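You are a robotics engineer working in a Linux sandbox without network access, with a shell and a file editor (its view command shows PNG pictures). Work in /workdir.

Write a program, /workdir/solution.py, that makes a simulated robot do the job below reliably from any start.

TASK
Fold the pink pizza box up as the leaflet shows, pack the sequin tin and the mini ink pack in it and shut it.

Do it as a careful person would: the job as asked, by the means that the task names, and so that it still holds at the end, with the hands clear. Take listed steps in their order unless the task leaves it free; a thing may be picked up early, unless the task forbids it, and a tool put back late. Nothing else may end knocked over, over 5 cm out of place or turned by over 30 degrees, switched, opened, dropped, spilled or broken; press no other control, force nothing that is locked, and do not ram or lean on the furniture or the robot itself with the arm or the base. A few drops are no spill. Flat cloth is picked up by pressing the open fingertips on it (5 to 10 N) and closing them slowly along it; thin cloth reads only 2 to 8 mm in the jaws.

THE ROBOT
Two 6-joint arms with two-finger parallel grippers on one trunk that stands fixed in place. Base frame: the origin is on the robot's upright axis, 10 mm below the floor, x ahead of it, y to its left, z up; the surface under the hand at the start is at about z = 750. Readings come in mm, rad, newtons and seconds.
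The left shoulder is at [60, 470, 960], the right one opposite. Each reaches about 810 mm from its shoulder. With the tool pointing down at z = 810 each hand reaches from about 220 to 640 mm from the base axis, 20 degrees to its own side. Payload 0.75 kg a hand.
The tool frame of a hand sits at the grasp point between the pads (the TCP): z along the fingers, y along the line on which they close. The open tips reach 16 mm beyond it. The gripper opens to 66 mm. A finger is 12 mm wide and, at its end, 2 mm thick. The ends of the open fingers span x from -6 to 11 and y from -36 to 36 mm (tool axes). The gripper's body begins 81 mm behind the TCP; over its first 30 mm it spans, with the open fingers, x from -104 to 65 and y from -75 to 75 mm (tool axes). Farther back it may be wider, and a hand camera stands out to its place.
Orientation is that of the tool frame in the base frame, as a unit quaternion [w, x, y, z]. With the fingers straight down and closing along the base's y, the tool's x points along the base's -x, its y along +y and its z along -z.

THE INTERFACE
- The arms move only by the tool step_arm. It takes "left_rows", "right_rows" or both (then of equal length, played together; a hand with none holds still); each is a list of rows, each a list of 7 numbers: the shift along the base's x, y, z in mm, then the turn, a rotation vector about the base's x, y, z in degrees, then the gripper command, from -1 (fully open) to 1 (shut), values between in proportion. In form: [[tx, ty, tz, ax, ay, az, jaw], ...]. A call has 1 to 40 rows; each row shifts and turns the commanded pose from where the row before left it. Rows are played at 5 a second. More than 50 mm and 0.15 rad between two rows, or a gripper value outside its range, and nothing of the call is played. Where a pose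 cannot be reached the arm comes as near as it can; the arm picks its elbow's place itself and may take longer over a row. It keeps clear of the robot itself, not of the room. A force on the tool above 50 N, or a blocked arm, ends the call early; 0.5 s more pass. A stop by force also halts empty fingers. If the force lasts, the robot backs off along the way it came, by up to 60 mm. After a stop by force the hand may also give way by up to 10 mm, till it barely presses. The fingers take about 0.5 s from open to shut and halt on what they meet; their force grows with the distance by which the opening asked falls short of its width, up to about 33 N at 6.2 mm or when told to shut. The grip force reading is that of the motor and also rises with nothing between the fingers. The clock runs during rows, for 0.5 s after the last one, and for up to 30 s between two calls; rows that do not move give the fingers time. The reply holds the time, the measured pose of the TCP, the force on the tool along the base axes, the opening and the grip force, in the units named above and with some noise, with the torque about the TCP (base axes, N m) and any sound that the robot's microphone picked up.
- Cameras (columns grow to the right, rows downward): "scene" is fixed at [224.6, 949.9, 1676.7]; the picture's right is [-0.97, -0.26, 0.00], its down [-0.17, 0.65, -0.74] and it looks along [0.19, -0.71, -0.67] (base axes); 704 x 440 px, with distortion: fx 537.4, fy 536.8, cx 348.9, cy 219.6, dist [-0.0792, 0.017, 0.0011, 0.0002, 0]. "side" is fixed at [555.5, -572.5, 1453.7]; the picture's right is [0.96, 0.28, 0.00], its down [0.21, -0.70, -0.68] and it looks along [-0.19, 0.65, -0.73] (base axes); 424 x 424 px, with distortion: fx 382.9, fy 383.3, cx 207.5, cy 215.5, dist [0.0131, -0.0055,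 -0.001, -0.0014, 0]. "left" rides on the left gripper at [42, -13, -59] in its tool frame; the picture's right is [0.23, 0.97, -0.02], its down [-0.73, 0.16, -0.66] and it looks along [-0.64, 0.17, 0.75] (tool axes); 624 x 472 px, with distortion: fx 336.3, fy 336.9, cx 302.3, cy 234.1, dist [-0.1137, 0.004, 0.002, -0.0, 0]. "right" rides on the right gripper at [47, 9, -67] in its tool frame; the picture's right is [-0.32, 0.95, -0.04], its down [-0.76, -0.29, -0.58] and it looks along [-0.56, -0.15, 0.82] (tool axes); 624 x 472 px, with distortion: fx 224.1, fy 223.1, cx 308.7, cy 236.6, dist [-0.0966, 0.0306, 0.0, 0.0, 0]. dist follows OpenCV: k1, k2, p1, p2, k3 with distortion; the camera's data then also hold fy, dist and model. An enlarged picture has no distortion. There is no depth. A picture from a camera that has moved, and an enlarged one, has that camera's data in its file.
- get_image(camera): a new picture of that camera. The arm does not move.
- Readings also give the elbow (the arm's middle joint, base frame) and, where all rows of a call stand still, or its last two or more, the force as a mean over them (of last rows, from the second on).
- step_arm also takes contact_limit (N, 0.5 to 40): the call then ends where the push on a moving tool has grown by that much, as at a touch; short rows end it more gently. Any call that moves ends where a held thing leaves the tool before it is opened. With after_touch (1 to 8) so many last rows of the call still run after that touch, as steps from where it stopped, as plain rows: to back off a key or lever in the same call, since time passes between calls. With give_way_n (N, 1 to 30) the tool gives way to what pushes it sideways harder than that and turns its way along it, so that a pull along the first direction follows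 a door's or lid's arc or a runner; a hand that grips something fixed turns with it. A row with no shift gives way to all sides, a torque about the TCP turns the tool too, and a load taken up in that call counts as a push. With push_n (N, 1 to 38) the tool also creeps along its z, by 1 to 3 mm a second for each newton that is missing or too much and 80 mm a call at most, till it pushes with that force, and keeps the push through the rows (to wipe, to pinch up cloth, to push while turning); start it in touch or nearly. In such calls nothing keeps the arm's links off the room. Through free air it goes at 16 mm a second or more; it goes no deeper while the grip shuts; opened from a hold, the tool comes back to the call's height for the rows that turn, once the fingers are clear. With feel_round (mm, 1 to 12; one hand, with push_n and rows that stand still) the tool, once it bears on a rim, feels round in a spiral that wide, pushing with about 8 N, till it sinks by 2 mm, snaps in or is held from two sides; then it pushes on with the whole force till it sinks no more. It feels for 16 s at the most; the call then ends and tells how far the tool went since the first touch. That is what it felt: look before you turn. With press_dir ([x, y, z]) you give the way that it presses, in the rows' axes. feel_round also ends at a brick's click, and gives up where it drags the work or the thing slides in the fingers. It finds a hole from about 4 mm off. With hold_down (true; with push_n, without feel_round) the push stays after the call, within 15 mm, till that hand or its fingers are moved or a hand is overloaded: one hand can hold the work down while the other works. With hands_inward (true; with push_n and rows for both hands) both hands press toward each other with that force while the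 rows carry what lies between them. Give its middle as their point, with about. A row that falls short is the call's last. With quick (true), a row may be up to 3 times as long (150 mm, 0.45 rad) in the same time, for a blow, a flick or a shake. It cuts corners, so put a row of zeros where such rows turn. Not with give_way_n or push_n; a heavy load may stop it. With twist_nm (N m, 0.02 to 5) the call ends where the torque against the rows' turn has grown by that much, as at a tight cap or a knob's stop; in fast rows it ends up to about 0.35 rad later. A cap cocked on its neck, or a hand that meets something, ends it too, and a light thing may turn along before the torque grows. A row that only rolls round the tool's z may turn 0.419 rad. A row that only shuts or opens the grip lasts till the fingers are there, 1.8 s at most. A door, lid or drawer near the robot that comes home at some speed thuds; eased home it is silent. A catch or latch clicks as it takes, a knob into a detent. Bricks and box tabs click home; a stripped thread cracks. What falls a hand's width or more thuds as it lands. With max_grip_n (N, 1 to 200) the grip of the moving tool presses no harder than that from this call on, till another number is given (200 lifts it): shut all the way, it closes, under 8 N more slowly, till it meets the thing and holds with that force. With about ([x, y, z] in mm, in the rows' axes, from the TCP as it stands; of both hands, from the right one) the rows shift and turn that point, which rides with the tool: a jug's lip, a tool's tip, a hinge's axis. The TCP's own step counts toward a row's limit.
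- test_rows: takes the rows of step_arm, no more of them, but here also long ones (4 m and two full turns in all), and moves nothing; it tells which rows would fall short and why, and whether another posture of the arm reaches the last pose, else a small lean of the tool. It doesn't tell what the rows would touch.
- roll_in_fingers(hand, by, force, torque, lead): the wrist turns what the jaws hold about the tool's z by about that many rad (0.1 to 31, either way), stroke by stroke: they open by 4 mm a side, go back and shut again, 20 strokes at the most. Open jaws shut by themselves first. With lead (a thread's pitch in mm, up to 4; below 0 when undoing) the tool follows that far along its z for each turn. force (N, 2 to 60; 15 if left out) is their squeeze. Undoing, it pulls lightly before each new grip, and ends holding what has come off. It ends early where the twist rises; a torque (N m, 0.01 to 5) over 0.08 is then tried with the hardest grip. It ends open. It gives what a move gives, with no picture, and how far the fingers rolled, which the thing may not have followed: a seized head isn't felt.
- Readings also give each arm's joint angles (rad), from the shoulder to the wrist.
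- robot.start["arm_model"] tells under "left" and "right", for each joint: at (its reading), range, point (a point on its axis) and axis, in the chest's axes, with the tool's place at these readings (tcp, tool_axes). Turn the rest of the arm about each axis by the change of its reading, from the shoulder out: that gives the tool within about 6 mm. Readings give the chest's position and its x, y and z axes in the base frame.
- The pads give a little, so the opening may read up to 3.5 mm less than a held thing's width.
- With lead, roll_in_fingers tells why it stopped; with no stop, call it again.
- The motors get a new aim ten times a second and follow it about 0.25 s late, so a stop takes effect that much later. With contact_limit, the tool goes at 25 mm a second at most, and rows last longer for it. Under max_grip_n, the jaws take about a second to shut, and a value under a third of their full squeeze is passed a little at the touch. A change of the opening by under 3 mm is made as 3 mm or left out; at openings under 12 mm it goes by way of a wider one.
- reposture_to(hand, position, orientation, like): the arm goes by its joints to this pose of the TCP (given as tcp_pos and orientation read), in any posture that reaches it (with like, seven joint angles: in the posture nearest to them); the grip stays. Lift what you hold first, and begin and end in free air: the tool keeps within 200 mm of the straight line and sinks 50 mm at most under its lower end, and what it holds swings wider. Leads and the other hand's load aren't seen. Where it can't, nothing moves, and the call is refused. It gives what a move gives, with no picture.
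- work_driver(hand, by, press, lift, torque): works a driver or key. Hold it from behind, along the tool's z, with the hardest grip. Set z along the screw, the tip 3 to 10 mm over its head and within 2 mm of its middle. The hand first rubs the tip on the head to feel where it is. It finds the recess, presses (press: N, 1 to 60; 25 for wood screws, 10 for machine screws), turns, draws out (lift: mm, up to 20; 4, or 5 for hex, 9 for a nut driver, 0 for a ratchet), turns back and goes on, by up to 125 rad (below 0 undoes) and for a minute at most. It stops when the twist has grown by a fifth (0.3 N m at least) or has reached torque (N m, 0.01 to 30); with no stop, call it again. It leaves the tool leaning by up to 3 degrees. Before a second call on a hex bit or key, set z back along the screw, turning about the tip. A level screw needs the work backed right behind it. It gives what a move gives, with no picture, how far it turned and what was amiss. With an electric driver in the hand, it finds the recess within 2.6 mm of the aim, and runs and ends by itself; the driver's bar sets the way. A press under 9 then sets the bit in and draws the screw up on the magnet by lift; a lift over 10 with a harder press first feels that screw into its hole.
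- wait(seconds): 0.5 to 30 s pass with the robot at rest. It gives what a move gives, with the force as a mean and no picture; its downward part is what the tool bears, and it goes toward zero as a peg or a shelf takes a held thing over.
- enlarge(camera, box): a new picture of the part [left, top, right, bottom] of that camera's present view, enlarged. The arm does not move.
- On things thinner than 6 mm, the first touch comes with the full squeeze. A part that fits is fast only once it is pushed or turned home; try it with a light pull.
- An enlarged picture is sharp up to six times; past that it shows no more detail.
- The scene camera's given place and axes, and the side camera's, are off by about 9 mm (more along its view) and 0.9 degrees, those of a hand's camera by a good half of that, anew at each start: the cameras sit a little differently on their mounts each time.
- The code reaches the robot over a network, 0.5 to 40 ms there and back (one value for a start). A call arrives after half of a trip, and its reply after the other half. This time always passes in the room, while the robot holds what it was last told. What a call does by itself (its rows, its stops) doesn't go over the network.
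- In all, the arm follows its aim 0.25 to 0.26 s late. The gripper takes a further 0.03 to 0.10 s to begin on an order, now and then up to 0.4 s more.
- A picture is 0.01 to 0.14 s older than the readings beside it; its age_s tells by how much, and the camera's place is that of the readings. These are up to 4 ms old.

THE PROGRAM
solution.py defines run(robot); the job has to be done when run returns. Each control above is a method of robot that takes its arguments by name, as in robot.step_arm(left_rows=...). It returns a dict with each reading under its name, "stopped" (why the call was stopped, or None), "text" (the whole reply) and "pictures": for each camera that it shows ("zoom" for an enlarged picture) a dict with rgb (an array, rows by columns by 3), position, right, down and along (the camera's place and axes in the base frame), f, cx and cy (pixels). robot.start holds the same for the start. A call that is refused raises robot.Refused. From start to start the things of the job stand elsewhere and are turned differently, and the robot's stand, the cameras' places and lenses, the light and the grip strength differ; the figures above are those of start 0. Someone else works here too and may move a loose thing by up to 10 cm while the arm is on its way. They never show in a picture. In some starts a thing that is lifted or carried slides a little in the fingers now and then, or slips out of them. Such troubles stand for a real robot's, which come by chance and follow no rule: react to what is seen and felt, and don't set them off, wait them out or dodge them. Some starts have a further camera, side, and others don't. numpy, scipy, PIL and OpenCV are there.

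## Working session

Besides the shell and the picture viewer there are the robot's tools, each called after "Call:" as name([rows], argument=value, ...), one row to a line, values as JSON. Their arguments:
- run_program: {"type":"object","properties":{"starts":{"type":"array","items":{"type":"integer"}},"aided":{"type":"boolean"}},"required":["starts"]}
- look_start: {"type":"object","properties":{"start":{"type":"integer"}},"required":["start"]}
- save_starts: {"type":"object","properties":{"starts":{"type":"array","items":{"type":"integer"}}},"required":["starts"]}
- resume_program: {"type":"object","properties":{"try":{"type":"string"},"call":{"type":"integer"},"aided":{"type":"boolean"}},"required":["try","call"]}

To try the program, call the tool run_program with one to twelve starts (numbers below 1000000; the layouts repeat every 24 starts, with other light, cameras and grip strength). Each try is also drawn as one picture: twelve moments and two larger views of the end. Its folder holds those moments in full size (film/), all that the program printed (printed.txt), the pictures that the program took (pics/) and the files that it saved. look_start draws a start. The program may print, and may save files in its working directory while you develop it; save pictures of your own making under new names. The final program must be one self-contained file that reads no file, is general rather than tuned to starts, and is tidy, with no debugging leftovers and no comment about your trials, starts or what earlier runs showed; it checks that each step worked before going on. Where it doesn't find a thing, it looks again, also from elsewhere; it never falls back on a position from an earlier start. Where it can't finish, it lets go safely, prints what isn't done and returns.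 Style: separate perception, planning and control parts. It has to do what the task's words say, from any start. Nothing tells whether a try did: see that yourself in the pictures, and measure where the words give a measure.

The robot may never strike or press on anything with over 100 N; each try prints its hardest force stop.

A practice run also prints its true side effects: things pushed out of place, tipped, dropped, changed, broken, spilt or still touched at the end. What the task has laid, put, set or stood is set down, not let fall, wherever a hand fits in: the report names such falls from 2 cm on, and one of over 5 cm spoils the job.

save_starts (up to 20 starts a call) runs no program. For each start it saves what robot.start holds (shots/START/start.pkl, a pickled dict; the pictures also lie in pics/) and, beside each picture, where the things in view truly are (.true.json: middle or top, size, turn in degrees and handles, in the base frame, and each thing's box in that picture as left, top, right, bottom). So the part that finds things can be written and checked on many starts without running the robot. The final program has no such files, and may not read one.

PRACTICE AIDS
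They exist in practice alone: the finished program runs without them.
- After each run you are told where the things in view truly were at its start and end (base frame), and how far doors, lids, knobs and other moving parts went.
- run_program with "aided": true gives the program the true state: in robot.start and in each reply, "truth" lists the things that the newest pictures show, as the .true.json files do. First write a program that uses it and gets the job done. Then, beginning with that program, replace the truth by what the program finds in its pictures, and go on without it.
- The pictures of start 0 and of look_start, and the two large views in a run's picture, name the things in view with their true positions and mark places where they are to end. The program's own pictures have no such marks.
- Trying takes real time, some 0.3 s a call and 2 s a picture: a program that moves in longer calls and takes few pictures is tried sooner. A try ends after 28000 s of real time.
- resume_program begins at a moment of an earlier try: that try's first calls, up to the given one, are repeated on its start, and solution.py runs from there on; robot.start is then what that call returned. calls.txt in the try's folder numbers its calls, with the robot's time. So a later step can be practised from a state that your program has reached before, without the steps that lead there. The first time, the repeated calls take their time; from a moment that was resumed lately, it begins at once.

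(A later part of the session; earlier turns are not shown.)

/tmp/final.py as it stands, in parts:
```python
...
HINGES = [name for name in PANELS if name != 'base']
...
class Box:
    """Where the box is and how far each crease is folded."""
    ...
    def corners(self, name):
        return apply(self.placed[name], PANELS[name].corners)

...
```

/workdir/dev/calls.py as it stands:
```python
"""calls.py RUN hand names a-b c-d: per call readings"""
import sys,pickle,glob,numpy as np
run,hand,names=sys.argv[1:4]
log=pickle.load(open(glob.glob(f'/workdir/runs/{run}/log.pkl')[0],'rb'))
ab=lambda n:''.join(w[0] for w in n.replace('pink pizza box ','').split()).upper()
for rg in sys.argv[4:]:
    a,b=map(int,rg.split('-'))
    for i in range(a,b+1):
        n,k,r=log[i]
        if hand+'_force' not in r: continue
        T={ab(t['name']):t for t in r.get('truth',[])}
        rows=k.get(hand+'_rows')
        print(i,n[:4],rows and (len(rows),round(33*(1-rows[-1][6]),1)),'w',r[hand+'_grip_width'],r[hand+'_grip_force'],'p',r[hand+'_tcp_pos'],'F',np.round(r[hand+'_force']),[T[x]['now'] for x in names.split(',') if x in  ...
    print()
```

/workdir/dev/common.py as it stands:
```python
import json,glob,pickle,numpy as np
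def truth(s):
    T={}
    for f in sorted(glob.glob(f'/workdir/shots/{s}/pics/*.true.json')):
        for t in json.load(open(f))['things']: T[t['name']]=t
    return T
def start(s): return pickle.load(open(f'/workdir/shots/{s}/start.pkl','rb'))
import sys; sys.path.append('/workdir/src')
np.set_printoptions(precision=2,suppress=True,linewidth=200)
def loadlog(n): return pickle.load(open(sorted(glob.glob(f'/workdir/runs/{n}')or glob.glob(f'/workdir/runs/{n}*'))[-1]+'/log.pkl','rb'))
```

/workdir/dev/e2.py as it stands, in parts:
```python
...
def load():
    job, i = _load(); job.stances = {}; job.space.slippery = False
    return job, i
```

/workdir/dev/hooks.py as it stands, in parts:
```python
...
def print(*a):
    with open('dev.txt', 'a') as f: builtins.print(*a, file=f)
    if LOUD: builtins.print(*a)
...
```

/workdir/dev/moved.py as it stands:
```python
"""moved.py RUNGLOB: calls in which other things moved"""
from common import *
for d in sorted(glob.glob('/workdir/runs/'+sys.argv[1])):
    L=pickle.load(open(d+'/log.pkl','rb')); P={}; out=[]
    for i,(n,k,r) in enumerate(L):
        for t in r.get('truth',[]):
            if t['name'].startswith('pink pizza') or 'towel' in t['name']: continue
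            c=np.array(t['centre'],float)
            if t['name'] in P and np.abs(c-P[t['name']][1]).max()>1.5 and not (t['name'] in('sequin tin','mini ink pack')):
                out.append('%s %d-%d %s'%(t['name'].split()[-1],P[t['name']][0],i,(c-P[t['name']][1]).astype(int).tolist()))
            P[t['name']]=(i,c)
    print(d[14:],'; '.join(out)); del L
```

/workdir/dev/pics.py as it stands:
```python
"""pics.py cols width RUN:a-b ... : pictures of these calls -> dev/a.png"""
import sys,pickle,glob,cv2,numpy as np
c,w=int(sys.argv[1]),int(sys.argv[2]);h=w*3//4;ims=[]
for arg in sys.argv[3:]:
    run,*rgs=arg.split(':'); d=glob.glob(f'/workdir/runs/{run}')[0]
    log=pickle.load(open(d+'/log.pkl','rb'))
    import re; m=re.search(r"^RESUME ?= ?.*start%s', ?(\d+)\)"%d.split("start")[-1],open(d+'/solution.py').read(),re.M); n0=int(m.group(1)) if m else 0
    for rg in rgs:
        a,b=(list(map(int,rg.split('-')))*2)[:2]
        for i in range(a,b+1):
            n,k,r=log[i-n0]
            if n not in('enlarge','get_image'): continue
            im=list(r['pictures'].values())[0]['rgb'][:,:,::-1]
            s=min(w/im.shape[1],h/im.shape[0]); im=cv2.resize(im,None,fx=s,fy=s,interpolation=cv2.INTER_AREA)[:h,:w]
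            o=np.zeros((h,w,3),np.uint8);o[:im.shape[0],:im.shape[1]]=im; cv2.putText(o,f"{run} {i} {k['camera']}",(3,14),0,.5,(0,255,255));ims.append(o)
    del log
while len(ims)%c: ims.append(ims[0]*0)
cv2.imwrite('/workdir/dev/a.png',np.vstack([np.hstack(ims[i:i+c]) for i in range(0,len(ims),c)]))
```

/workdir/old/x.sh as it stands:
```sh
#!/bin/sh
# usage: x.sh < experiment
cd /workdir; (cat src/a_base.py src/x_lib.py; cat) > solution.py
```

```bash
cd /workdir; grep -v "^[0-9]* *pinch\|^[0-9]* peak" runs/070_start109/dev.txt | cut -c1-130 | awk 'NR<8 || NR>38' | head -120
```

```text
68  item ST [0.84, 0.84] err 1.8 1.8 1.9 w-1.9 in box 33 -200 27
68  item MIP [0.8, 0.79] err 2.8 1.9 2.0 w0.7 in box 79 -272 27
[69 survey done]
  move to 326 220 5
89  look q0.90 1s B 347 165 5  | err  
  move to 290 160 5
109  look q0.84 1s B 301 152 20  | err  
418  look q0.83 1s B 291 151 23  | err  
  move to 302 200 24
438  look q0.83 1s B 292 151 23  | err  
445 crease right side e -0 -1 1 F10 w1.7/7 B 291 150 23 RS97
452  look q0.65 2s B 292 151 23 RS56 | err  
  move to 302 200 23
472  look q0.66 1s B 292 151 23  | err  
  move to 302 200 23
492  look q0.66 1s B 292 151 23  | err  
  move to 302 200 23
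512  look q0.66 1s B 292 151 23  | err  
  move to 302 200 23
532  look q0.65 1s B 292 151 23  | err  
539 crease right side e 1 0 0 F9 w0.8/33 B 293 150 24 t1 RS136
546  look q0.79 1s B 294 152 23 RS81 | err  
  move to 410 220 28
566  look q0.83 1s B 415 220 27  | err  
FAULT 576 stopped in row 3 (left hand): the held thing left the tool; the commanded pose is now the 
586  look q0.84 2s B 416 222 28 LS22 | err  
593 crease left side e 1 1 1 F10 w1.4/11 B 417 222 28 LS98
600  look q0.82 2s B 416 222 28 LS57 | err  
607 crease left side e 2 -1 1 F12 w0.8/32 B 417 223 28 t1 LS136
614  look q0.85 2s B 415 224 30 LS81 | err  
[614 fold_side_walls done]
  move to 338 240 -4
626  look q0.86 1s B 345 237 -4  | err  
640 crease right front ear e 0 1 -1 F11 w0.8/34 B 346 237 -4 RS84 RFE147
647  look q0.80 2s B 346 237 -4 RS81 RFE88 | err  
655 crease left front ear e -0 -2 0 F11 w0.8/33 B 346 237 -4 t1 FW-3 LS84 LFE144
662  look q0.79 2s B 346 237 -4 LS81 LFE86 | err  
669 crease right back ear e 1 -0 1 F10 w0.8/33 B 346 237 -5 RBE144
676  look q0.79 2s B 346 237 -5 FW-0 RBE86 | err  
684 crease left back ear e 1 -2 0 F8 w0.8/33 B 347 237 -5 LS84 LBE146
691  look q0.79 2s B 347 237 -5 LS81 LBE87 | err  
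[693 fold_ears done]
709  look q0.83 2s B 346 242 -5 WT0 IW10 LFE86 | err  
726  look q0.84 2s B 346 245 -5 IW26 | err  
740 crease front wall e 1 -0 -0 F17 w0.8/33 B 345 245 -5 FW65 WT-4 IW-8
748  look q0.79 5s B 344 246 -5 FW35 WT1 IW6 | err  
[748 raise_front_wall done]
  move to 326 160 12
760  look q0.80 1s B 335 160 11 RS78 | err  
772 swept e -1 -0 0 F13 w31.9/0 B 338 157 11 FW82 WT4 IW13 RS91
793 rolled e 3 7 28 F30 w32.6/13 B 339 155 12 FW91 WT8 IW108 LS86 LFE95 RFE106
795 clamped e 5 8 29 F11 w18.2/33 B 341 159 13 WT4 IW129 LFE91 RFE96
804  look q0.74 7s B 340 143 14 FW52 IW77 LS81 LFE86 RS81 RFE88 RBE77 | err WT-5 
816 swept e -1 -5 -8 F5 w44.1/1 B 344 140 14 FW81 WT6 RS91
FAULT 834 stopped in row 2 (right hand): the held thing left the tool; the commanded pose is now the
836 rolled e 1 1 0 F6 w25.5/1 B 344 140 14 FW90 WT25 IW130 LS88 LFE90
838 clamped e 1 1 1 F20 w5.7/8 B 344 141 14 t1 WT54 IW125
845 press 0 e 2 0 0 F8 w0.0/26 B 344 141 14 t1 
846 press 10 e 1 1 -2 F20 w0.0/26 B 344 141 14 t1 
847 press 20 e 1 2 -3 F26 w0.0/25 B 344 141 14 t1 WT68 IW112
848 heard click, click
848 press 25 e 1 3 -5 F33 w0.0/26 B 343 140 14 t1 WT87 IW93
857  look q0.80 4s B 344 140 14  | err  
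[857 roll_inner_wall done]
  move to 338 140 -4
869  look q0.77 1s B 344 140 -4  | err  
FAULT 875 stopped in row 27 (left hand): the force on the tool passed its limit at 50 N (the reading
Trying again: stopped in row 27 (left hand): the force on the tool passed its limit at 50 N (the readings are from after the stop)
894  look q0.40 7s B 344 145 -4 WT43 IW67 BW19 L13 LS84 LFE86 RS84 RBE85 | err x-4 WT+47 IW+23 BW+8 L-13 LS+6 RS+6 BAD
899  look q0.79 1s B 344 145 -4  | err FW-37 BAD
  move to 338 140 4
911  look q0.82 1s B 347 139 4 FW52 | err WT-4 IW+5 
923 swept e -1 -3 -2 F19 w40.2/1 B 349 137 5 FW82 BW11 LS91 LFE126 RS91
941 rolled e -1 2 1 F17 w25.2/1 B 349 137 5 FW89 WT56 IW100 LS87 LFE90
943 clamped e -0 -0 -1 F6 w5.9/8 B 349 136 5 WT67 IW113
951 press 0 e 1 -2 2 F12 w0.0/26 B 349 136 4 
952 press 10 e 0 0 -4 F21 w0.0/26 B 349 136 5 WT73 IW108
953 heard click, click
953 press 20 e 0 1 -5 F23 w0.0/26 B 349 136 5 WT87 IW93
963  look q0.74 2s B 349 136 5  | err  
[963 fold_back_wall done]
  move to 302 100 -4
975  look q0.75 1s B 308 101 -4 BW14 | err  
989 crease right lid wing e 4 4 -0 F6 w2.1/33 B 306 100 -3 t2 WT97 IW84 BW18 L1 LF-21 RLW149
999  look q0.74 2s B 306 98 -3 LF-2 RLW89 | err  
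1012 crease right lid wing e 3 2 1 F5 w0.9/33 B 307 97 -4 LF-19 RLW157
1022  look q0.73 2s B 307 97 -4 BW15 LF0 RLW94 | err  
  move to 362 180 -12
1034  look q0.78 1s B 371 177 -12  | err  
1047 crease left lid wing e -0 1 -1 F10 w1.4/33 B 370 176 -12 t1 LF-19 LLW153
1057  look q0.78 2s B 369 175 -12 LF1 LLW92 | err  
  move to 350 180 4
1069  look q0.74 1s B 360 178 4  | err  
1076 crease lid flap e 4 2 0 F9 w0.8/33 B 368 182 5 t7 L10 LF92
1083  look q0.74 2s B 359 179 4 L4 LF54 | err  
[1083 fold_lid done]
1089  item ST [0.8, 0.84] err 2.2 1.2 0.8 w-1.9 in box -20 -229 24
  move to 314 140 -4
1102  look q0.76 1s B 327 140 -4  | err  
   seen 0.8 [ 1.6 -0.3  0. ]
1110 carry e -0 2 -0 F4 w51.6/9 B 327 140 -4 
1111 carry e -1 1 1 F7 w51.6/8 B 327 140 -4 
1112 carry e 0 -0 1 F12 w51.6/8 B 327 140 -4 
1116 carry e -0 -1 -1 F23 w51.6/8 B 327 140 -4 
1120 set e -0 2 1 F3 w51.6/9 B 327 140 -4 
1127  look q0.75 1s B 327 140 -4  | err  
1134  item ST [0.86, 0.88] err 0.3 0.9 0.9 w-1.2 in box 28 6 17
[1134 pack TIN done]
1148  item MIP [0.36, 0.24, 0.23, 0.72, 0.76, 0.8] err 2.6 2.4 1.8 w0.0 in box 71 -306 26
   seen 0.9 [1.7 0.3 0. ]
1156 carry e 1 -2 -1 F8 w41.5/8 B 327 140 -4 
1157 carry e 1 -1 2 F7 w41.5/7 B 327 140 -4 
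1158 carry e 2 1 1 F12 w41.5/8 B 327 140 -4 
1162 carry e 1 -0 -0 F24 w41.5/7 B 327 140 -4 
1166 set e 0 0 -0 F23 w41.5/7 B 326 140 -4 
1173  look q0.76 1s B 321 138 -6  | err  
1180  item MIP [0.86, 0.85] err 1.3 -0.5 3.1 w-0.1 in box -32 5 20
[1180 pack INK_PACK done]
1196 over e 3 -0 0 F7 w65.7/0 B 321 137 -6 t1 BW90 L54 LBE90 RBE90
1217 down e 0 -1 1 F6 w65.9/1 B 321 138 -6 BW87 L78 LF95
```

```bash
cd /workdir; cat src/c_control.py
```

```text
from a_geometry import *
# ======================================================================================
# Control
# ======================================================================================

OPEN, SHUT = 66, 0
PUSH_STEP = 8.5
JOINT_STIFFNESS = np.array([150, 210, 220, 50, 60, 20.])


class Trouble(Exception):
    """A step could not be done as planned."""


class Way:
    """A waypoint: the hand's pose, its opening, and a downward push at `at` along the tool's y."""

    def __init__(self, T, jaw=None, push=0, at=0, speed=25, spin=6):
        self.T, self.jaw, self.push, self.at, self.speed, self.spin = T, jaw, push, at, speed, spin


class Arm:
    """Turns true poses into rows that make up for the arm's zero errors, sag and friction."""

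    def __init__(self, hand):
        self.hand = hand
        self.zero_error, self.footing = np.zeros(6), np.eye(4)
        self.jaw, self.push = OPEN, 0
        self.trim, self.behind = np.zeros((2, 6))
        self.command = self.aim = self.heading = self.torque = None

    def restart(self, command, joints):
        self.command, self.aim, self.push = command, joints, 0
        self.heading, self.torque, self.trim, self.behind = np.zeros((4, 6))

    def pose_at(self, joints):
        return self.footing @ forward(self.hand, joints + self.zero_error)

    @property
    def target(self):
        return self.pose_at(self.aim)

    def joints_at(self, T):
        """The joint readings at which the hand truly has these poses."""
        return inverse(self.hand, inv(self.footing) @ T) - self.zero_error

    def solve(self, T):
        q = self.joints_at(T)
        return q if np.all((q > JOINT_LOW) & (q < JOINT_HIGH)) else None

    def above(self, T, height):
        """The pose raised to this height, and drawn in as far as the arm's reach needs."""
        raised = shift(z=max(0, height - T[2, 3])) @ T
        inward = unit((SHOULDER[self.hand] - T[:3, 3]) * [1, 1, 0])
        poses = (shift(*inward * way) @ raised for way in range(0, 100, 5))
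        return next((T for T in poses if self.solve(T) is not None), raised)

    def command_before(self, rows):
        T = self.command
        for row in rows[::-1]:
            T = pose(exp(-np.radians(row[3:6])) @ T[:3, :3], T[:3, 3] - row[:3])
        return T

    def rows_to_joints(self, q, push=0, at=0):
        T, points, axes = arm_chain(self.hand, q)
        torque = np.cross(axes, apply(T, at * Y) - points) @ (-push * Z) / 1000
        change = q - self.aim + self.behind + (torque - self.torque) / JOINT_STIFFNESS
        self.heading = np.clip(self.heading + change / np.radians(0.06), -1, 1)
        self.aim, self.torque, self.push = q, torque, push
        g = gravity_torques(self.hand, q)
        friction = np.radians([0.18, 0.41 + 0.115 * abs(g[1] - torque[1]), 0.5, 0.17, 0.28, 0.19])
        sag = np.radians([0, 0.17 + 0.18 * g[1], 0.42, 0.8 * g[3], 0.4 * g[4] - 0.06, 0])
        lead = self.trim - sag + friction * self.heading + torque / JOINT_STIFFNESS
        command = forward(self.hand, q + lead) @ inv(TCP_TO_TIP)
        step, rotation = difference(self.command, command)
        self.command = command
        n = int(max(np.linalg.norm(step) / 49, np.linalg.norm(rotation) / 0.148)) + 1
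        return [[*map(float, np.r_[step, np.degrees(rotation)] / n), float(1 - 2 * self.jaw / OPEN)]] * n

    def rows_along(self, ways):
        """Rows for straight moves through the waypoints, in which the push changes gently."""
        here, push, plan = self.target, self.push, []
        for way in ways:
            step, rotation = difference(here, way.T)
            n = int(max(np.linalg.norm(step) / way.speed, np.degrees(np.linalg.norm(rotation)) / way.spin,
                        abs(way.push - push) / PUSH_STEP)) + 1
            for t in np.arange(1, n + 1) / n:
                q = self.solve(pose(exp(rotation * t) @ here[:3, :3], here[:3, 3] + step * t))
                if q is None or np.abs(q - (plan[-1][0] if plan else self.aim)).max() > 1:
                    raise Trouble(f'the {self.hand} arm cannot reach {np.round(way.T[:3, 3])}')
                push += np.clip(way.push - push, -PUSH_STEP, PUSH_STEP)
                plan.append((q, push, way))
            here = way.T
        rows = []
        for q, push, way in plan:
            self.jaw = self.jaw if way.jaw is None else way.jaw
            rows += self.rows_to_joints(q, push, way.at)
        return rows

    def rows_swinging(self, T):
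        """Rows for a straight move in free air in which the wrist's joints turn evenly."""
        start, end, here = self.aim, self.solve(T), self.target
        if end is None:
            raise Trouble(f'the {self.hand} arm cannot reach {np.round(T[:3, 3])}')
        step = T[:3, 3] - here[:3, 3]
        n = int(max(np.linalg.norm(step) / 28, np.abs(end - start).max() / 0.12)) + 1
        rows = []
        for t in np.arange(1, n + 1) / n:
            even = start + (end - start) * t
            q = self.solve(pose(self.pose_at(even)[:3, :3], here[:3, 3] + step * t))
            rows += self.rows_to_joints(even if q is None or np.abs(q - even).max() > 0.6 else q)
        return rows


def padded(rows):
    """The hands' rows at equal length: the hand that is done first holds still."""
    count = max(map(len, rows.values()))
    return {hand: r + [[0.] * 6 + r[-1][6:]] * (count - len(r)) for hand, r in rows.items()}


class Rig:
    """The robot's two arms."""

    def __init__(self, robot):
        self.robot, self.reply = robot, robot.start
        self.arms = {hand: Arm(hand) for hand in SHOULDER}
        self.clicks = 0
        for hand in SHOULDER:
            self.restart(hand)

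    def joints(self, hand):
        return read_joints(self.reply, hand)

    def where(self, hand):
        return self.arms[hand].pose_at(self.joints(hand))

    def target(self, hand):
        return self.arms[hand].target

    def miss(self, hand):
        """How far the hand is from its target."""
        return difference(self.target(hand), self.where(hand))[0]

    def width(self, hand):
        return self.reply[hand + '_grip_width']

    def squeeze(self, hand):
        return self.reply[hand + '_grip_force']

    def adopt(self, calibration):
        for hand, arm in self.arms.items():
            arm.zero_error, arm.footing = calibration.zero_error(hand), calibration.footing(hand)

    def order(self, hand, T):
        """Gives the arm an absolute command, from which rows can be reckoned."""
        x, y, z, w = Rotation.from_matrix(T[:3, :3]).as_quat().tolist()
        try:
            self.reply = self.robot.reposture_to(hand=hand, position=T[:3, 3].tolist(), orientation=[w, x, y, z],
                                                 like=self.reply[hand + '_joint angles'])
        except self.robot.Refused as refusal:
            self.restart(hand)
            raise Trouble(refusal)

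    def restart(self, hand):
        self.arms[hand].restart(read_tcp(self.reply, hand), self.joints(hand))

    def anchor(self, hand):
        T = shift(z=15) @ read_tcp(self.reply, hand)
        with suppress(Trouble):
            self.order(hand, T)
            self.arms[hand].restart(T, self.joints(hand))

    def play(self, rows, carrying=False, **options):
        """Plays rows of one or both hands. A stop resets the commands of both; an idle hand gets its own back.

        Card that is being folded may lose touch with a finger, which stops the call. The rows then go on.
        """
        rows, done = padded(rows), 0
        while done < max(map(len, rows.values())):
            call = {hand + '_rows': r[done:done + 40] for hand, r in rows.items()}
            self.reply = self.robot.step_arm(**call, **options)
            self.clicks += str(self.reply.get('heard')).count('click')
            fault = self.reply['stopped'] or next((key for key in self.reply if 'out of reach' in key), None)
            lost = fault and not carrying and re.search(r'row (\d+).*left the tool', fault)
            done += int(lost.group(1)) if lost else 40
            if fault: print('FAULT', TAP.n, fault[:90])
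            for hand, arm in self.arms.items() if fault else ():
                if lost or hand not in rows:
                    self.order(hand, arm.command_before(rows.get(hand, [])[done:]))
                else:
                    self.restart(hand)
            if fault and not lost:
                raise Trouble(fault)

    def move(self, hand, *ways, **options):
        self.play({hand: self.arms[hand].rows_along(ways)}, **options)

    def hover(self, hand, T, height, jaw):
        """Goes up to at least this height and over to above the pose."""
        arm = self.arms[hand]
        if arm.target[2, 3] < height - 1:
            self.move(hand, Way(arm.above(arm.target, height)))
        arm.jaw = jaw
        self.play({hand: arm.rows_swinging(arm.above(T, height))})

    def descend(self, hand, T):
        drop = self.target(hand)[2, 3] - T[2, 3]
        if drop > 0.5:
            self.move(hand, *(Way(shift(z=min(z, drop)) @ T) for z in (50, 12)), Way(T, speed=6))

    def travel(self, hand, T, height, jaw):
        self.hover(hand, T, height, jaw)
        self.descend(hand, T)

    def grip(self, hand, jaw, **options):
        self.arms[hand].jaw = jaw
        self.play({hand: [[0.] * 6 + [float(1 - 2 * jaw / OPEN)]] * 2}, **options)

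    def pause(self, hand):
        self.grip(hand, self.arms[hand].jaw)

    def let_go(self, hand):
        """After a stop: opens, and backs out along the fingers and upward."""
        arm = self.arms[hand]
        with suppress(Trouble):
            self.move(hand, Way(shift(z=2) @ arm.target))
        with suppress(Trouble):
            self.grip(hand, min(OPEN, max(arm.jaw, self.width(hand) + 18)), max_grip_n=200)
        with suppress(Trouble):
            self.move(hand, Way(arm.above(arm.target @ shift(z=-40), arm.target[2, 3] + 60), speed=10))

    def wait(self, seconds):
        self.reply = self.robot.wait(seconds=seconds)

    def trim(self, hand):
        """In free air: learns by how much the joints miss their aim. A command that has gone astray is renewed."""
        arm = self.arms[hand]
        if np.linalg.norm(self.miss(hand)) > 9:
            print('ASTRAY', TAP.n, self.miss(hand))
            self.order(hand, arm.command)
        arm.trim = np.clip(arm.trim + 0.8 * (arm.aim - self.joints(hand)), -0.01, 0.01)

    def follow(self, ways, force=6):
        """The hands pass their waypoints in step, and make up for the give of the arms up to about this force."""
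        limit = force * np.array([0.6, 0.6, 0.4, 0.2, 0.2, 0.03]) / JOINT_STIFFNESS
        arms = [self.arms[hand] for hand in ways]
        for step in zip(*ways.values()):
            self.play({arm.hand: arm.rows_along([way]) for arm, way in zip(arms, step)})
            for arm in arms:
                arm.behind = arm.aim - self.joints(arm.hand)
                arm.trim = np.clip(arm.trim + 0.6 * arm.behind, -limit, limit)
        for arm in arms:
            arm.behind = np.zeros(6)

    def relax(self, *hands):
        for hand in hands:
            self.arms[hand].trim = np.zeros(6)
```

```bash
cd /workdir/dev; sed -n 8,40p ../runs/070_start109/dev.txt | cut -c1-110; python3 moved.py 070_start109 2>&1 | tail -20;  python3 calls.py 070_start109 left FW,WT,IW,BW,L 873-878; python3 pics.py 3 520 070_start109:107-109 070_start109:867-869 070_start109:881-884
```

```text
  move to 290 200 21
129  look q0.85 1s B 301 153 20  | err  
  move to 290 200 21
149  look q0.86 1s B 301 153 20  | err  
156 pinch -2.4,-1.0 e 5 0 -0 F22 w50.4/0 B 301 153 20 
163  look q0.84 2s B 298 151 21  | err  
  move to 290 200 22
ASTRAY 168 [13.   6.5 24.9]
184  look q0.84 1s B 298 151 21  | err  
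  move to 290 200 22
ASTRAY 189 [ 3.2 10.3 25.2]
205  look q0.86 1s B 298 151 21  | err  
  move to 290 200 22
ASTRAY 210 [-6.9 -4.9 -8.6]
226  look q0.86 1s B 298 152 21  | err  
  move to 290 200 22
246  look q0.86 1s B 298 152 21  | err  
253 pinch -1.7,-1.0 e 3 0 -0 F17 w51.7/10 B 298 152 21 
254 peak e -0 4 -4 F18 w47.1/0 B 295 152 22 RS5
262  look q0.85 1s B 295 152 22  | err  
  move to 290 200 23
282  look q0.83 1s B 295 152 22  | err  
  move to 290 200 23
302  look q0.84 1s B 295 152 22  | err  
  move to 290 200 23
322  look q0.87 1s B 295 152 22  | err  
  move to 290 200 23
342  look q0.86 1s B 295 152 22  | err  
349 pinch -2.0,-0.9 e 3 0 -1 F21 w53.0/10 B 295 152 22 
350 peak e -0 3 -4 F20 w50.2/1 B 292 151 23 RS49
358  look q0.82 1s B 291 151 24 RS20 | err  
  move to 302 200 24
378  look q0.83 1s B 291 151 24  | err  
070_start109 board 197-198 [-2, -1, -1]; board 314-315 [-2, -1, 0]; board 410-411 [-2, -1, 0]; board 464-465 [-2, -2, 0]
874 step (5, 26.0) w 25.7 0.2 p [335.8, 73.9, 824.0] F [ 1. -2.  3.] [89.5, 86.9, 92.3, -0.0, 0.0] [344.0, 140.0, 744.0] -4.0 0
875 step (27, 3.6) w 10.7 32.9 p [345.9, 219.3, 897.8] F [4. 2. 1.] [90.5, 53.1, 126.3, 30.4, 36.6] [349.0, 203.0, 834.0] -4.0 67
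876 repo None w 5.5 11.4 p [346.8, 219.2, 895.9] F [ 4. -0. -2.] [90.4, 55.9, 123.7, 51.5, 32.9] [351.0, 181.0, 838.0] -4.0 84
877 repo None w 5.5 12.0 p [345.6, 219.4, 900.0] F [ 7. -1. -8.] [90.4, 56.4, 123.2, 49.7, 32.2] [348.0, 183.0, 841.0] -4.0 84
878 repo None w 5.5 11.5 p [345.5, 219.4, 900.1] F [ 7. -2. -8.] [90.4, 56.4, 123.2, 49.6, 32.2] [348.0, 183.0, 841.0] -4.0 84
```

View /workdir/dev/a.png

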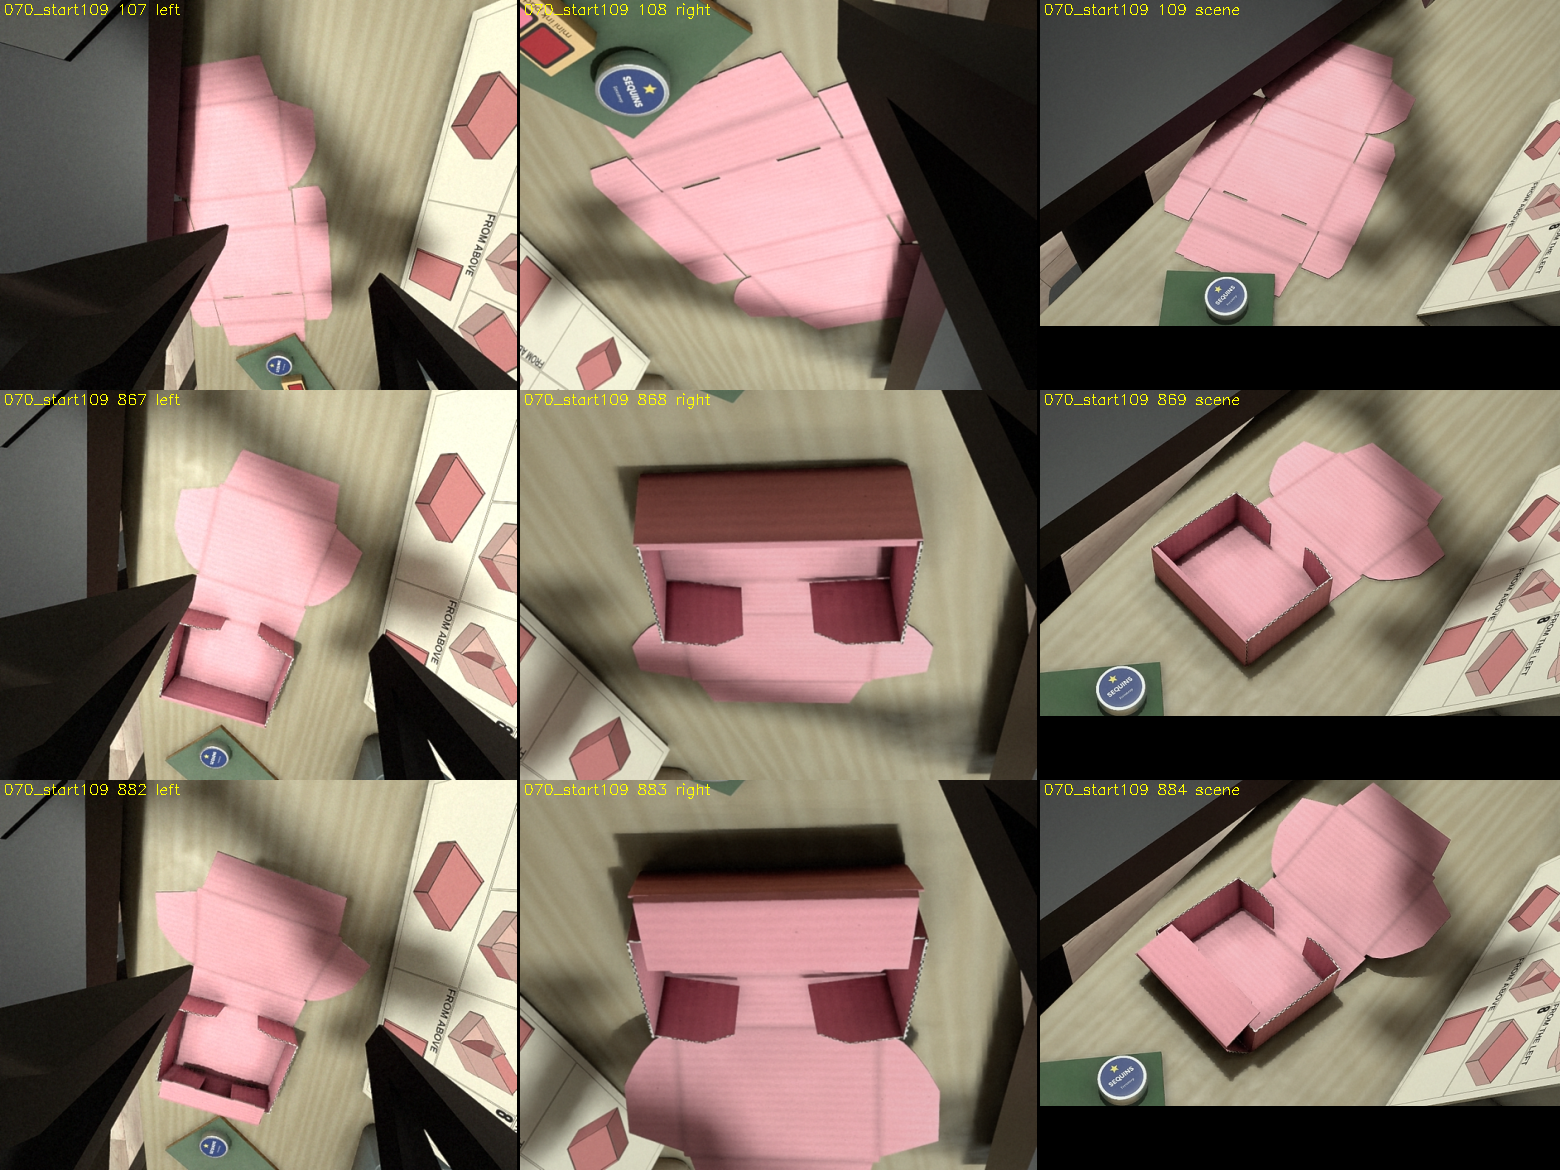

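```bash
cd /workdir/dev; cat moved.py; cat > t1.py <<'E'
import pickle,sys,numpy as np
log=pickle.load(open(f'/workdir/runs/{sys.argv[1]}/log.pkl','rb'))
last={}
for i,(n,k,r) in enumerate(log[:int(sys.argv[2])]):
    for t in r.get('truth',[]):
        if t['name'] in('pink pizza box',) or 'board' in t['name']:
            v=np.r_[t.get('centre',t.get('top')),t['yaw']]
            if t['name'] not in last or np.abs(v-last[t['name']]).max()>1.5:
                print(i,n,t['name'],v,t.get('size') if t['name'] not in last else '', 'R',np.round(r.get('right_tcp_pos',0)),np.round(r.get('right_force',0)),'L',np.round(r.get('left_tcp_pos',0)),np.round(r.get('left_force',0))); last[t['name']]=v
E
python3 t1.py 070_start109 570; grep -l "t5 BW21 L-3" ../runs/07*/dev.txt ../runs/069*/dev.txt; grep -l "WT68 IW112 BW90" ../runs/06*/dev.txt
```

```text
"""moved.py RUNGLOB: calls in which other things moved"""
from common import *
for d in sorted(glob.glob('/workdir/runs/'+sys.argv[1])):
    L=pickle.load(open(d+'/log.pkl','rb')); P={}; out=[]
    for i,(n,k,r) in enumerate(L):
        for t in r.get('truth',[]):
            if t['name'].startswith('pink pizza') or 'towel' in t['name']: continue
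            c=np.array(t['centre'],float)
            if t['name'] in P and np.abs(c-P[t['name']][1]).max()>1.5 and not (t['name'] in('sequin tin','mini ink pack')):
                out.append('%s %d-%d %s'%(t['name'].split()[-1],P[t['name']][0],i,(c-P[t['name']][1]).astype(int).tolist()))
            P[t['name']]=(i,c)
    print(d[14:],'; '.join(out)); del L
0 start pink pizza box [347. 165. 744.   5.] [162.0, 129.0, 2.0] R [ 338. -103.  996.] [-1. -1. -0.] L [ 352.  226. 1046.] [-0.  0. -1.]
0 start small project board [ 431.  -85.  748. -137.] [139.0, 205.0, 8.0] R [ 338. -103.  996.] [-1. -1. -0.] L [ 352.  226. 1046.] [-0.  0. -1.]
82 step_arm small project board [ 430.  -87.  748. -137.]  R [391. -86. 825.] [-2. -1. -6.] L [328. 272. 792.] [-1.  1. -8.]
101 step_arm pink pizza box [301. 152. 744.  20.]  R [386. -88. 769.] [ 3.  4. 20.] L [430. 220. 791.] [-0.  0. -7.]
101 step_arm small project board [ 428.  -88.  749. -137.]  R [386. -88. 769.] [ 3.  4. 20.] L [430. 220. 791.] [-0.  0. -7.]
122 step_arm small project board [ 426.  -89.  748. -136.]  R [390. -83. 825.] [-1. -3. -5.] L [279. 248. 792.] [-1. -0. -9.]
157 step_arm pink pizza box [298. 151. 744.  21.]  R [ 332. -272. 1001.] [8. 6. 1.] L [402. 187. 812.] [ 0.  1. -7.]
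171 step_arm small project board [ 424.  -90.  748. -135.]  R [400. -78. 806.] [ 9.  6. 45.] L [278. 194. 825.] [ 2. -1.  4.]
192 step_arm small project board [ 422.  -91.  749. -136.]  R [384. -90. 769.] [ 5.  3. 26.] L [277. 193. 827.] [ 2. -0.  4.]
198 step_arm small project board [ 419.  -92.  748. -134.]  R [386. -88. 819.] [ 3.  2. -5.] L [278. 248. 792.] [-1.  1. -7.]
219 step_arm small project board [ 417.  -94.  748. -134.]  R [389. -84. 825.] [-2. -1. -6.] L [279. 247. 792.] [-0.  1. -9.]
239 step_arm small project board [ 415.  -95.  748. -133.]  R [391. -84. 826.] [-0. -2. -6.] L [278. 248. 792.] [-1.  1. -8.]
254 step_arm pink pizza box [295. 152. 744.  22.]  R [ 333. -273. 1002.] [9. 6. 0.] L [367. 182. 768.] [ 2. -1. 18.]
275 step_arm small project board [ 413.  -96.  748. -133.]  R [391. -87. 826.] [-2. -2. -6.] L [278. 246. 792.] [-0.  0. -8.]
295 step_arm small project board [ 411.  -98.  748. -133.]  R [390. -84. 826.] [-2. -1. -6.] L [277. 248. 792.] [-1. -0. -9.]
315 step_arm small project board [ 409.  -99.  748. -132.]  R [392. -86. 826.] [-1. -1. -6.] L [278. 247. 791.] [-1.  0. -8.]
350 step_arm pink pizza box [292. 151. 744.  23.]  R [ 332. -272. 1001.] [8. 5. 2.] L [363. 183. 770.] [ 3.  0. 20.]
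364 step_arm small project board [ 407.  -99.  748. -132.]  R [386. -88. 770.] [ 8.  8. 15.] L [ 343.  279. 1032.] [ 1. -2. -6.]
389 step_arm small project board [ 405. -100.  748. -131.]  R [385. -87. 770.] [ 7.  6. 19.] L [268. 192. 771.] [ 1. -1.  5.]
409 step_arm small project board [ 403. -101.  748. -131.]  R [386. -88. 770.] [ 7.  8. 19.] L [268. 192. 771.] [ 2. -2.  4.]
411 step_arm small project board [ 401. -103.  748. -130.]  R [390. -85. 826.] [-0. -3. -5.] L [291. 248. 792.] [-0.  1. -8.]
431 step_arm small project board [ 399. -105.  748. -130.]  R [389. -85. 824.] [-2. -2. -6.] L [292. 247. 792.] [-0.  0. -8.]
465 step_arm small project board [ 396. -108.  748. -128.]  R [390. -83. 828.] [-1. -2. -7.] L [292. 248. 792.] [-0.  0. -8.]
485 step_arm small project board [ 394. -109.  748. -128.]  R [389. -84. 829.] [-2. -2. -6.] L [291. 246. 792.] [ 1. -1. -7.]
505 step_arm small project board [ 393. -111.  748. -128.]  R [390. -84. 829.] [ 1.  0. -6.] L [292. 248. 792.] [-1. -0. -8.]
525 step_arm small project board [ 391. -112.  748. -128.]  R [390. -83. 829.] [-2. -2. -6.] L [291. 246. 792.] [-1.  1. -7.]
538 step_arm pink pizza box [293. 150. 746.  24.]  R [ 334. -273. 1002.] [8. 6. 2.] L [330. 163. 771.] [-1.  9.  4.]
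540 step_arm pink pizza box [294. 152. 744.  23.]  R [ 334. -273. 1001.] [8. 6. 1.] L [382. 184. 826.] [-1. -0. -7.]
558 step_arm pink pizza box [415. 220. 744.  27.]  R [384. -88. 768.] [ 6.  6. 18.] L [493. 279. 824.] [-1.  0. -6.]
559 step_arm small project board [ 390. -114.  747. -128.]  R [390. -85. 838.] [-1. -1. -6.] L [493. 279. 825.] [ 2. -2. -6.]
../runs/070_start115/dev.txt
../runs/064_start13/dev.txt
```

```bash
cd /workdir/dev; cat lib.py x.sh final.sh ed.py; cat tips.py | head -30; ls ../runs/070_start107 ../runs/070_start115; tail -3 ../runs/070_start115/dev.txt ../runs/070_start32/dev.txt ../runs/070_start101/dev.txt ../runs/070_start112/dev.txt 2>&1 | head; for s in 115 32 101 112; do tail -n 2 ../runs/070_start$s/dev.txt; done
```

```text
def truth_mapped(job):
    t = true_box(job.box['z']); T = job.fix @ t.frame
    return t.but({'x': T[0, 3], 'y': T[1, 3], 'yaw': bearing(T[:3, 0])})
_look, _find, _room = Job.look, Job.find_items, Workspace.plan_room
def dev_look(job):
    before, expected, n0, t0 = job.box, dict(job.expected), len(TAP.log), time.process_time()
    try: _look(job)
    except Trouble as e: print('LOOKFAIL', e)
    if 'pink pizza box' not in TAP.T: return
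    t = truth_mapped(job); d = {k: wrap(job.box[k] - t[k]) for k in ('x', 'y', 'yaw', *HINGES)}
    TAP.notes.append(('look', n0, len(TAP.log), before.values, expected, set(job.loose), t.values, job.eyes.calibration.errors, job.eyes.pink_levels))
    if t['wall top'] > 75: d['wall top'] = d['inner wall'] = 0
    if t['lid'] > 85: d.update(dict.fromkeys(hanging_on(['lid'])[1:], 0))
    bad = max(abs(d['x']), abs(d['y'])) > 5 or max(abs(d[n]) for n in HINGES) > 12
    print(TAP.n, ' look q%.2f %.0fs' % (job.fit, time.process_time() - t0), truth_line(), '| err', ' '.join('%s%+.0f' % (ab(k) if k in HINGES else k, v) for k, v in d.items() if abs(v) > (4 if k in HINGES else 2)), 'BAD' * bool(bad))
    if bad and FIX: job.box = t
def dev_find(job, items, near):
    _find(job, items, near)
    if not hasattr(job, 'fix') and 'pink pizza box' in TAP.T: job.fix = shift(*(job.box.frame[:3, 3] - TAP.T['pink pizza box']['centre']))
    for it in items:
        b, t = job.space.things[it], TAP.T.get(it.name)
        if t: print(TAP.n, ' item', ab(it.name), np.round(it.last, 2).tolist(), 'err', f1(b.top - job.fix[:3, 3] - [*t['centre'][:2], t['foot_top_z'][1]]), 'w%.1f' % (b.size[1] - t['size'][1]), 'in box', f0(apply(inv(job.box.frame), b.top)))
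def dev_room(space, box, steps, enough):
    m = _room(space, box, steps, enough)
    if m: print('  move to', f0([m[0][k] for k in ('x', 'y', 'yaw')]))
    else:
        ms = [space.box_margins(box, np.eye(4)[None])[0]] + [space.choose(*st)[1] for st in steps]
        if min(ms) < 5: print('  margins', f0(ms))
    return m
Job.look, Job.find_items, Workspace.plan_room = dev_look, dev_find, dev_room
def snap(job, cam='scene', r=90, at=(0, 0, 30)):
    job.eyes.close_up(cam, apply(job.box.frame, [at]), r)
STAGES = ['survey', 'fold_side_walls', 'fold_ears', 'raise_front_wall', 'roll_inner_wall', 'fold_back_wall', 'fold_lid', 'pack TIN', 'pack INK_PACK', 'shut']
def after(job, i): pass
def main(robot):
    job, first = load() if RESUME else (Job(robot), 0)
    for i in range(first, min(len(STAGES), STOP + 1)):
        name, *args = STAGES[i].split()
        try: getattr(job, name)(*[globals()[a] for a in args])
        except Trouble as e:
            print('FAILED', name, e); builtins.print('FAILED', name, e); return
        after(job, i); save((job, i + 1), STAGES[i] + ' done')
    builtins.print('DONE')
#!/bin/sh
# usage: x.sh < experiment   (builds a dev solution.py)
cd /workdir; (cat src/?_*.py | grep -v '^from [a-z]_[a-z]* import'; cat dev/hooks.py dev/lib.py; cat) > solution.py
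#!/bin/sh
# builds the final solution.py (to $1 if given)
cd /workdir; python3 - "${1:-solution.py}" <<'PY'
import glob,re,sys
parts=[]
for f in sorted(glob.glob('src/?_*.py')):
    L=[l for l in open(f) if not re.match(r"from [a-z]_[a-z]* import|\s*show\(|\s*print\(TAP|\s*print\('   seen|\s*if fault: print|\s*print\('ASTRAY|\s*self\.last =",l)]
    parts.append(''.join(L).strip('\n'))
open(sys.argv[1],'w').write('\n\n\n'.join(parts)+'\n')
PY
def edit(f, *pairs):
    p='/workdir/'+(f if '/' in f else 'src/'+f+'.py'); s=open(p).read()
    for a,b in pairs:
        if isinstance(a,tuple):
            i=s.index(a[0]); j=s.index(a[1],i); s=s[:i]+b+s[j:]
        else:
            assert s.count(a)==1,(s.count(a),a); s=s.replace(a,b)
    open(p,'w').write(s)
"""tips.py hand names RUN:a-b ...: calibrated tip position in the true box frame"""
from common import *
from d_planning import *
import re
hand,names=sys.argv[1:3]
ab=lambda n:''.join(w[0] for w in n.replace('pink pizza box ','').split()).upper()
for arg in sys.argv[3:]:
    run,*rgs=arg.split(':'); d=glob.glob(f'/workdir/runs/{run}')[0]; print('==',run)
    L=pickle.load(open(d+'/log.pkl','rb')); N=[n for n in pickle.load(open(d+'/notes.pkl','rb')) if n[0]=='look']
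    m=re.search(r"^RESUME ?= ?.*start%s', ?(\d+)\)"%d.split('start')[-1],open(d+'/solution.py').read(),re.M); n0=int(m.group(1)) if m else 0
    TT=[];T={}
    for n,k,r in L:
        T={**T,**{ab(t['name']):t for t in r.get('truth',[])}}; TT.append(T)
    note=N[0]; cal=Calibration(note[7]); b=TT[note[2]-1]['PPB']; fix=np.array([note[6]['x']-b['centre'][0],note[6]['y']-b['centre'][1]]); z=note[6]['z']
    for rg in rgs:
        a,b=(list(map(int,rg.split('-')))*2)[:2]
        for i in range(a,b+1):
            n,k,r=L[i-n0]; T=TT[i-n0]
            if hand+'_force' not in r or (n=='step_arm' and hand+'_rows' not in k): continue
            B=shift(*(T['PPB']['centre'][:2]+fix),z)@turn(Z,T['PPB']['yaw'])
            H=inv(B)@cal.hand(hand,read_joints(r,hand)); w=r[hand+'_grip_width']
            f=lambda v,p=0:' '.join('%.*f'%(p,x) for x in v)
            print(i,'tips',f(apply(H,-w/2*Y),1),'|',f(apply(H,w/2*Y),1) if w>1 else '','F',f(B[:3,:3].T@r[hand+'_force']),'g%.0f'%r[hand+'_grip_force'],' '.join('%s%.0f'%(x,T[x]['now']) for x in names.split(',')),'t%d'%T['PPB']['tilt'], r.get('heard',''))
    del L
../runs/070_start107:
calls.txt
dev.txt
film
film.png
log.pkl
notes.pkl
pics
printed.txt
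solution.py
state400.pkl
state480.pkl
state564.pkl
state672.pkl
state686.pkl
state73.pkl

../runs/070_start115:
dev.txt
pics
printed.txt
solution.py
state184.pkl
state264.pkl
state318.pkl
state425.pkl
state518.pkl
state69.pkl
tail: option used in invalid context -- 3
576  look q0.81 2s B 352 115 -13 BW39 L-2 LF-6 LLW91 | err  
583 crease lid flap e 2 0 0 F10 w0.9/23 B 357 122 -13 t20 BW35 L2 LF93
616  look q0.82 6s B 365 121 -16  | err L-5 LBE-5 RBE-5 
[616 shut done]
528  look q0.76 1s B 378 165 -4  | err  
535 crease lid flap e 1 -2 1 F10 w1.1/23 B 378 161 -4 t10 L-8 LF92
586 carry e 1 0 1 F11 w38.9/7 B 376 115 -4 
590 carry e 1 -1 -2 F22 w38.9/7 B 376 115 -4 
```

```bash
cd /workdir; tail -n 9 runs/070_start32/dev.txt | cut -c1-140; grep -c . runs/070_start32/dev.txt; grep -i "BAD\|FAIL\|again" runs/070_start32/dev.txt | cut -c1-140; echo; sed -n '/roll_inner_wall done/,$p' runs/070_start115/dev.txt | cut -c1-130; ls runs/070_start115/pics | sed -n '1,3p;$p'; ls runs/070_start115/pics | wc -l
```

```text
565  item MIP [0.75, 0.8] err 1.0 1.0 0.9 w0.2 in box -32 1 18
[565 pack INK_PACK done]
580 over e 0 -3 2 F6 w65.9/0 B 365 118 -16 BW90 L54
601 down e -1 0 -2 F4 w65.9/0 B 364 121 -16 BW87 L82 LF94
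601  right e 1 -1 1 F14 w49.9/0 B 364 121 -16 
605 flap 88 79 95 77 85 107
607 home e -0 -1 -0 F16 w65.9/0 B 365 120 -16 L94 LF85
616  look q0.82 6s B 365 121 -16  | err L-5 LBE-5 RBE-5 
[616 shut done]
97

[425 roll_inner_wall done]
432 crease back wall e 0 1 1 F11 w6.8/14 B 324 204 14 t84 WT83 IW97 BW84 RBE89
449  look q0.53 5s B 340 133 14 t5 BW21 L-3 | err BW-7 LBE-5 RBE-7 
456 crease back wall e 3 -1 -1 F9 w5.9/9 B 322 206 15 t91 BW90 L0
468  look q0.61 3s B 338 132 15 t3 WT80 BW19 L-3 | err BW-6 
475 crease back wall e 2 -2 -1 F11 w5.9/10 B 319 201 15 t89 IW100 BW89 L-0
492  look q0.50 5s B 335 130 15 t7 BW23 L-3 | err BW-10 LBE-6 RBE-8 
  move to 350 140 -4
504  look q0.64 1s B 334 137 -5 BW26 | err  
511 crease back wall e 2 -0 -1 F11 w5.9/10 B 342 203 -5 t89 BW89 L-0
518  look q0.74 2s B 336 135 -4 WT77 BW36 | err  
[518 fold_back_wall done]
531 crease right lid wing e 3 0 0 F4 w1.6/23 B 336 134 -5 t1 WT93 IW87 L-3 LF-20 RLW153
541  look q0.76 4s B 336 133 -5 LF0 RLW91 | err  
  move to 362 120 -12
553  look q0.77 3s B 351 118 -12  | err  
566 crease left lid wing e -0 4 -2 F13 w1.6/23 B 353 115 -14 WT97 IW83 L-8 LF-18 LLW152
576  look q0.81 2s B 352 115 -13 BW39 L-2 LF-6 LLW91 | err  
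583 crease lid flap e 2 0 0 F10 w0.9/23 B 357 122 -13 t20 BW35 L2 LF93
000_left.json
000_left.png
000_right.json
626_zoom.png
384
```

```bash
cd /workdir; sed -n 1,284p src/a_geometry.py | grep -n "PLATFORM\|HALF_\|^WALL\|CARD\|Panel(\|TCP_TO_TIP\|HAND_LENGTH" | head -40; sed -n '/^class Panel/,/^class Box/p' src/a_geometry.py
```

```text
109:FOREARM, HAND_LENGTH, FULL_STRETCH = 300, 216, 602
110:TCP_TO_TIP = shift(z=16)
117:PLATFORM_FRONT, PLATFORM_TOP, ARM_FOOT_RADIUS = 183, 848, 130
142:    return pose(tool, wrist + HAND_LENGTH * tool[:, 2]), points, axes
151:    x, y, z = np.moveaxis(T[..., :3, 3] - HAND_LENGTH * T[..., :3, 2] - SHOULDER[hand], -1, 0)
192:CARD = 1.6
193:WALL = 52.0
194:HALF_WIDTH, HALF_LENGTH = 81.0, 64.6
214:        return Panel(parent, (0, y0), 90 * np.sign(y0),
226:            return Panel(parent, (s * pivot[0], pivot[1]), outward,
class Panel:
    """A convex piece of the flat blank. `creases` numbers the edges that are not cut."""

    def __init__(self, parent, pivot, outward, corners, creases):
        self.parent = parent
        self.hinge = shift(*pivot) @ turn(Z, outward)
        self.unhinge = inv(self.hinge)
        self.corners = np.array([(x, y, 0.) for x, y in corners])
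        self.edges = np.roll(self.corners, -1, 0) - self.corners
        self.normals = unit(np.cross(self.edges, Z))
        self.normals *= np.sign(self.normals[0] @ (self.corners[0] - self.corners.mean(0)))
        self.cut = [i for i in range(len(corners)) if i not in creases]


def make_panels():
    def strip(parent, y0, half0, y1, half1, creases):
        return Panel(parent, (0, y0), 90 * np.sign(y0),
                     [(-half0, y0), (half0, y0), (half1, y1), (-half1, y1)], creases)

    panels = {'base': strip(None, -64.6, 81, 64.6, 81, (0, 1, 2, 3)),
              'front wall': strip('base', -64.6, 82.3, -116.6, 82.3, (0, 2)),
              'wall top': strip('front wall', -116.6, 78.7, -121.4, 78.7, (0, 2)),
              'inner wall': strip('wall top', -121.4, 78.7, -171.3, 75.9, (0,)),
              'back wall': strip('base', 64.6, 81.3, 116.7, 81.3, (0, 2)),
              'lid': strip('back wall', 116.7, 77.2, 238.6, 77.2, (0, 1, 2, 3)),
              'lid flap': strip('lid', 238.6, 73.7, 282.7, 61.7, (0,))}
    for side, s in SIDES.items():
        def piece(parent, pivot, outward, corners, creases):
            return Panel(parent, (s * pivot[0], pivot[1]), outward,
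                         [(s * x, y) for x, y in corners], creases)
        wall = side + ' side'
        panels[wall] = piece('base', (81, 0), 90 - 90 * s,
                             [(81, -62.3), (81, 62.3), (133, 62.3), (133, -62.3)], (0, 1, 3))
        panels[side + ' front ear'] = piece(wall, (81, -62.3), -90, [
            (83.5, -62.3), (131.7, -62.3), (131.7, -101), (122, -121.6), (83.5, -121.6)], (0,))
        panels[side + ' back ear'] = piece(wall, (81, 62.3), 90, [
            (83.5, 62.3), (131.7, 62.3), (131.7, 99.5), (122, 119), (83.5, 119)], (0,))
        panels[side + ' lid wing'] = piece('lid', (77.2, 116.7), 90 - 90 * s, [
            (77.2, 233.8), (77.2, 121.6), (86, 123.2), (95.8, 129.2), (105.3, 139.8), (114.3, 153.8),
            (122.9, 170.8), (122.9, 216.3)], (0,))
    return panels


PANELS = make_panels()
HINGES = [name for name in PANELS if name != 'base']
CORNER_COUNTS = np.cumsum([len(panel.corners) for panel in PANELS.values()])


def hanging_on(names):
    """These panels and all that move with them."""
    found = []
    for name in HINGES:
        if name in names or PANELS[name].parent in found:
            found.append(name)
    return found


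class Box:
```

```bash
cd /workdir/dev; python3 pics.py 3 520 070_start115:436-449; python3 - <<'E'
from common import *
from d_planning import *
for x,y,yaw in ((340,133,14),(347,149,12),(351,148,16),(338,132,15),(335,130,15),(376,156,20)):
    b=Box({'x':x,'y':y,'z':740,'yaw':yaw,**dict.fromkeys(HINGES,0)})
    print(x,y,yaw,b.corners('left lid wing')[:,0].min().round(), b.corners('lid flap')[:,0].min().round())
E
grep -B12 'roll_inner_wall done' ../runs/070_start115/dev.txt | grep "look\|move" | cut -c1-100
```

```text
340 133 14 168.0 211.0
347 149 12 182.0 225.0
351 148 16 173.0 214.0
338 132 15 163.0 205.0
335 130 15 160.0 202.0
376 156 20 187.0 221.0
374  look q0.75 9s B 342 137 14 FW52 WT6 IW73 LS81 LFE86 RS81 RFE89 RBE82 | err WT-6 IW+7 
425  look q0.78 2s B 344 134 15 LFE90 | err LFE-8 RFE-8 Traceback (most recent call last):
  File "/workdir/dev/pics.py", line 6, in <module>
    log=pickle.load(open(d+'/log.pkl','rb'))
                    ~~~~^^^^^^^^^^^^^^^^^^^
FileNotFoundError: [Errno 2] No such file or directory: '/workdir/runs/070_start115/log.pkl'
```

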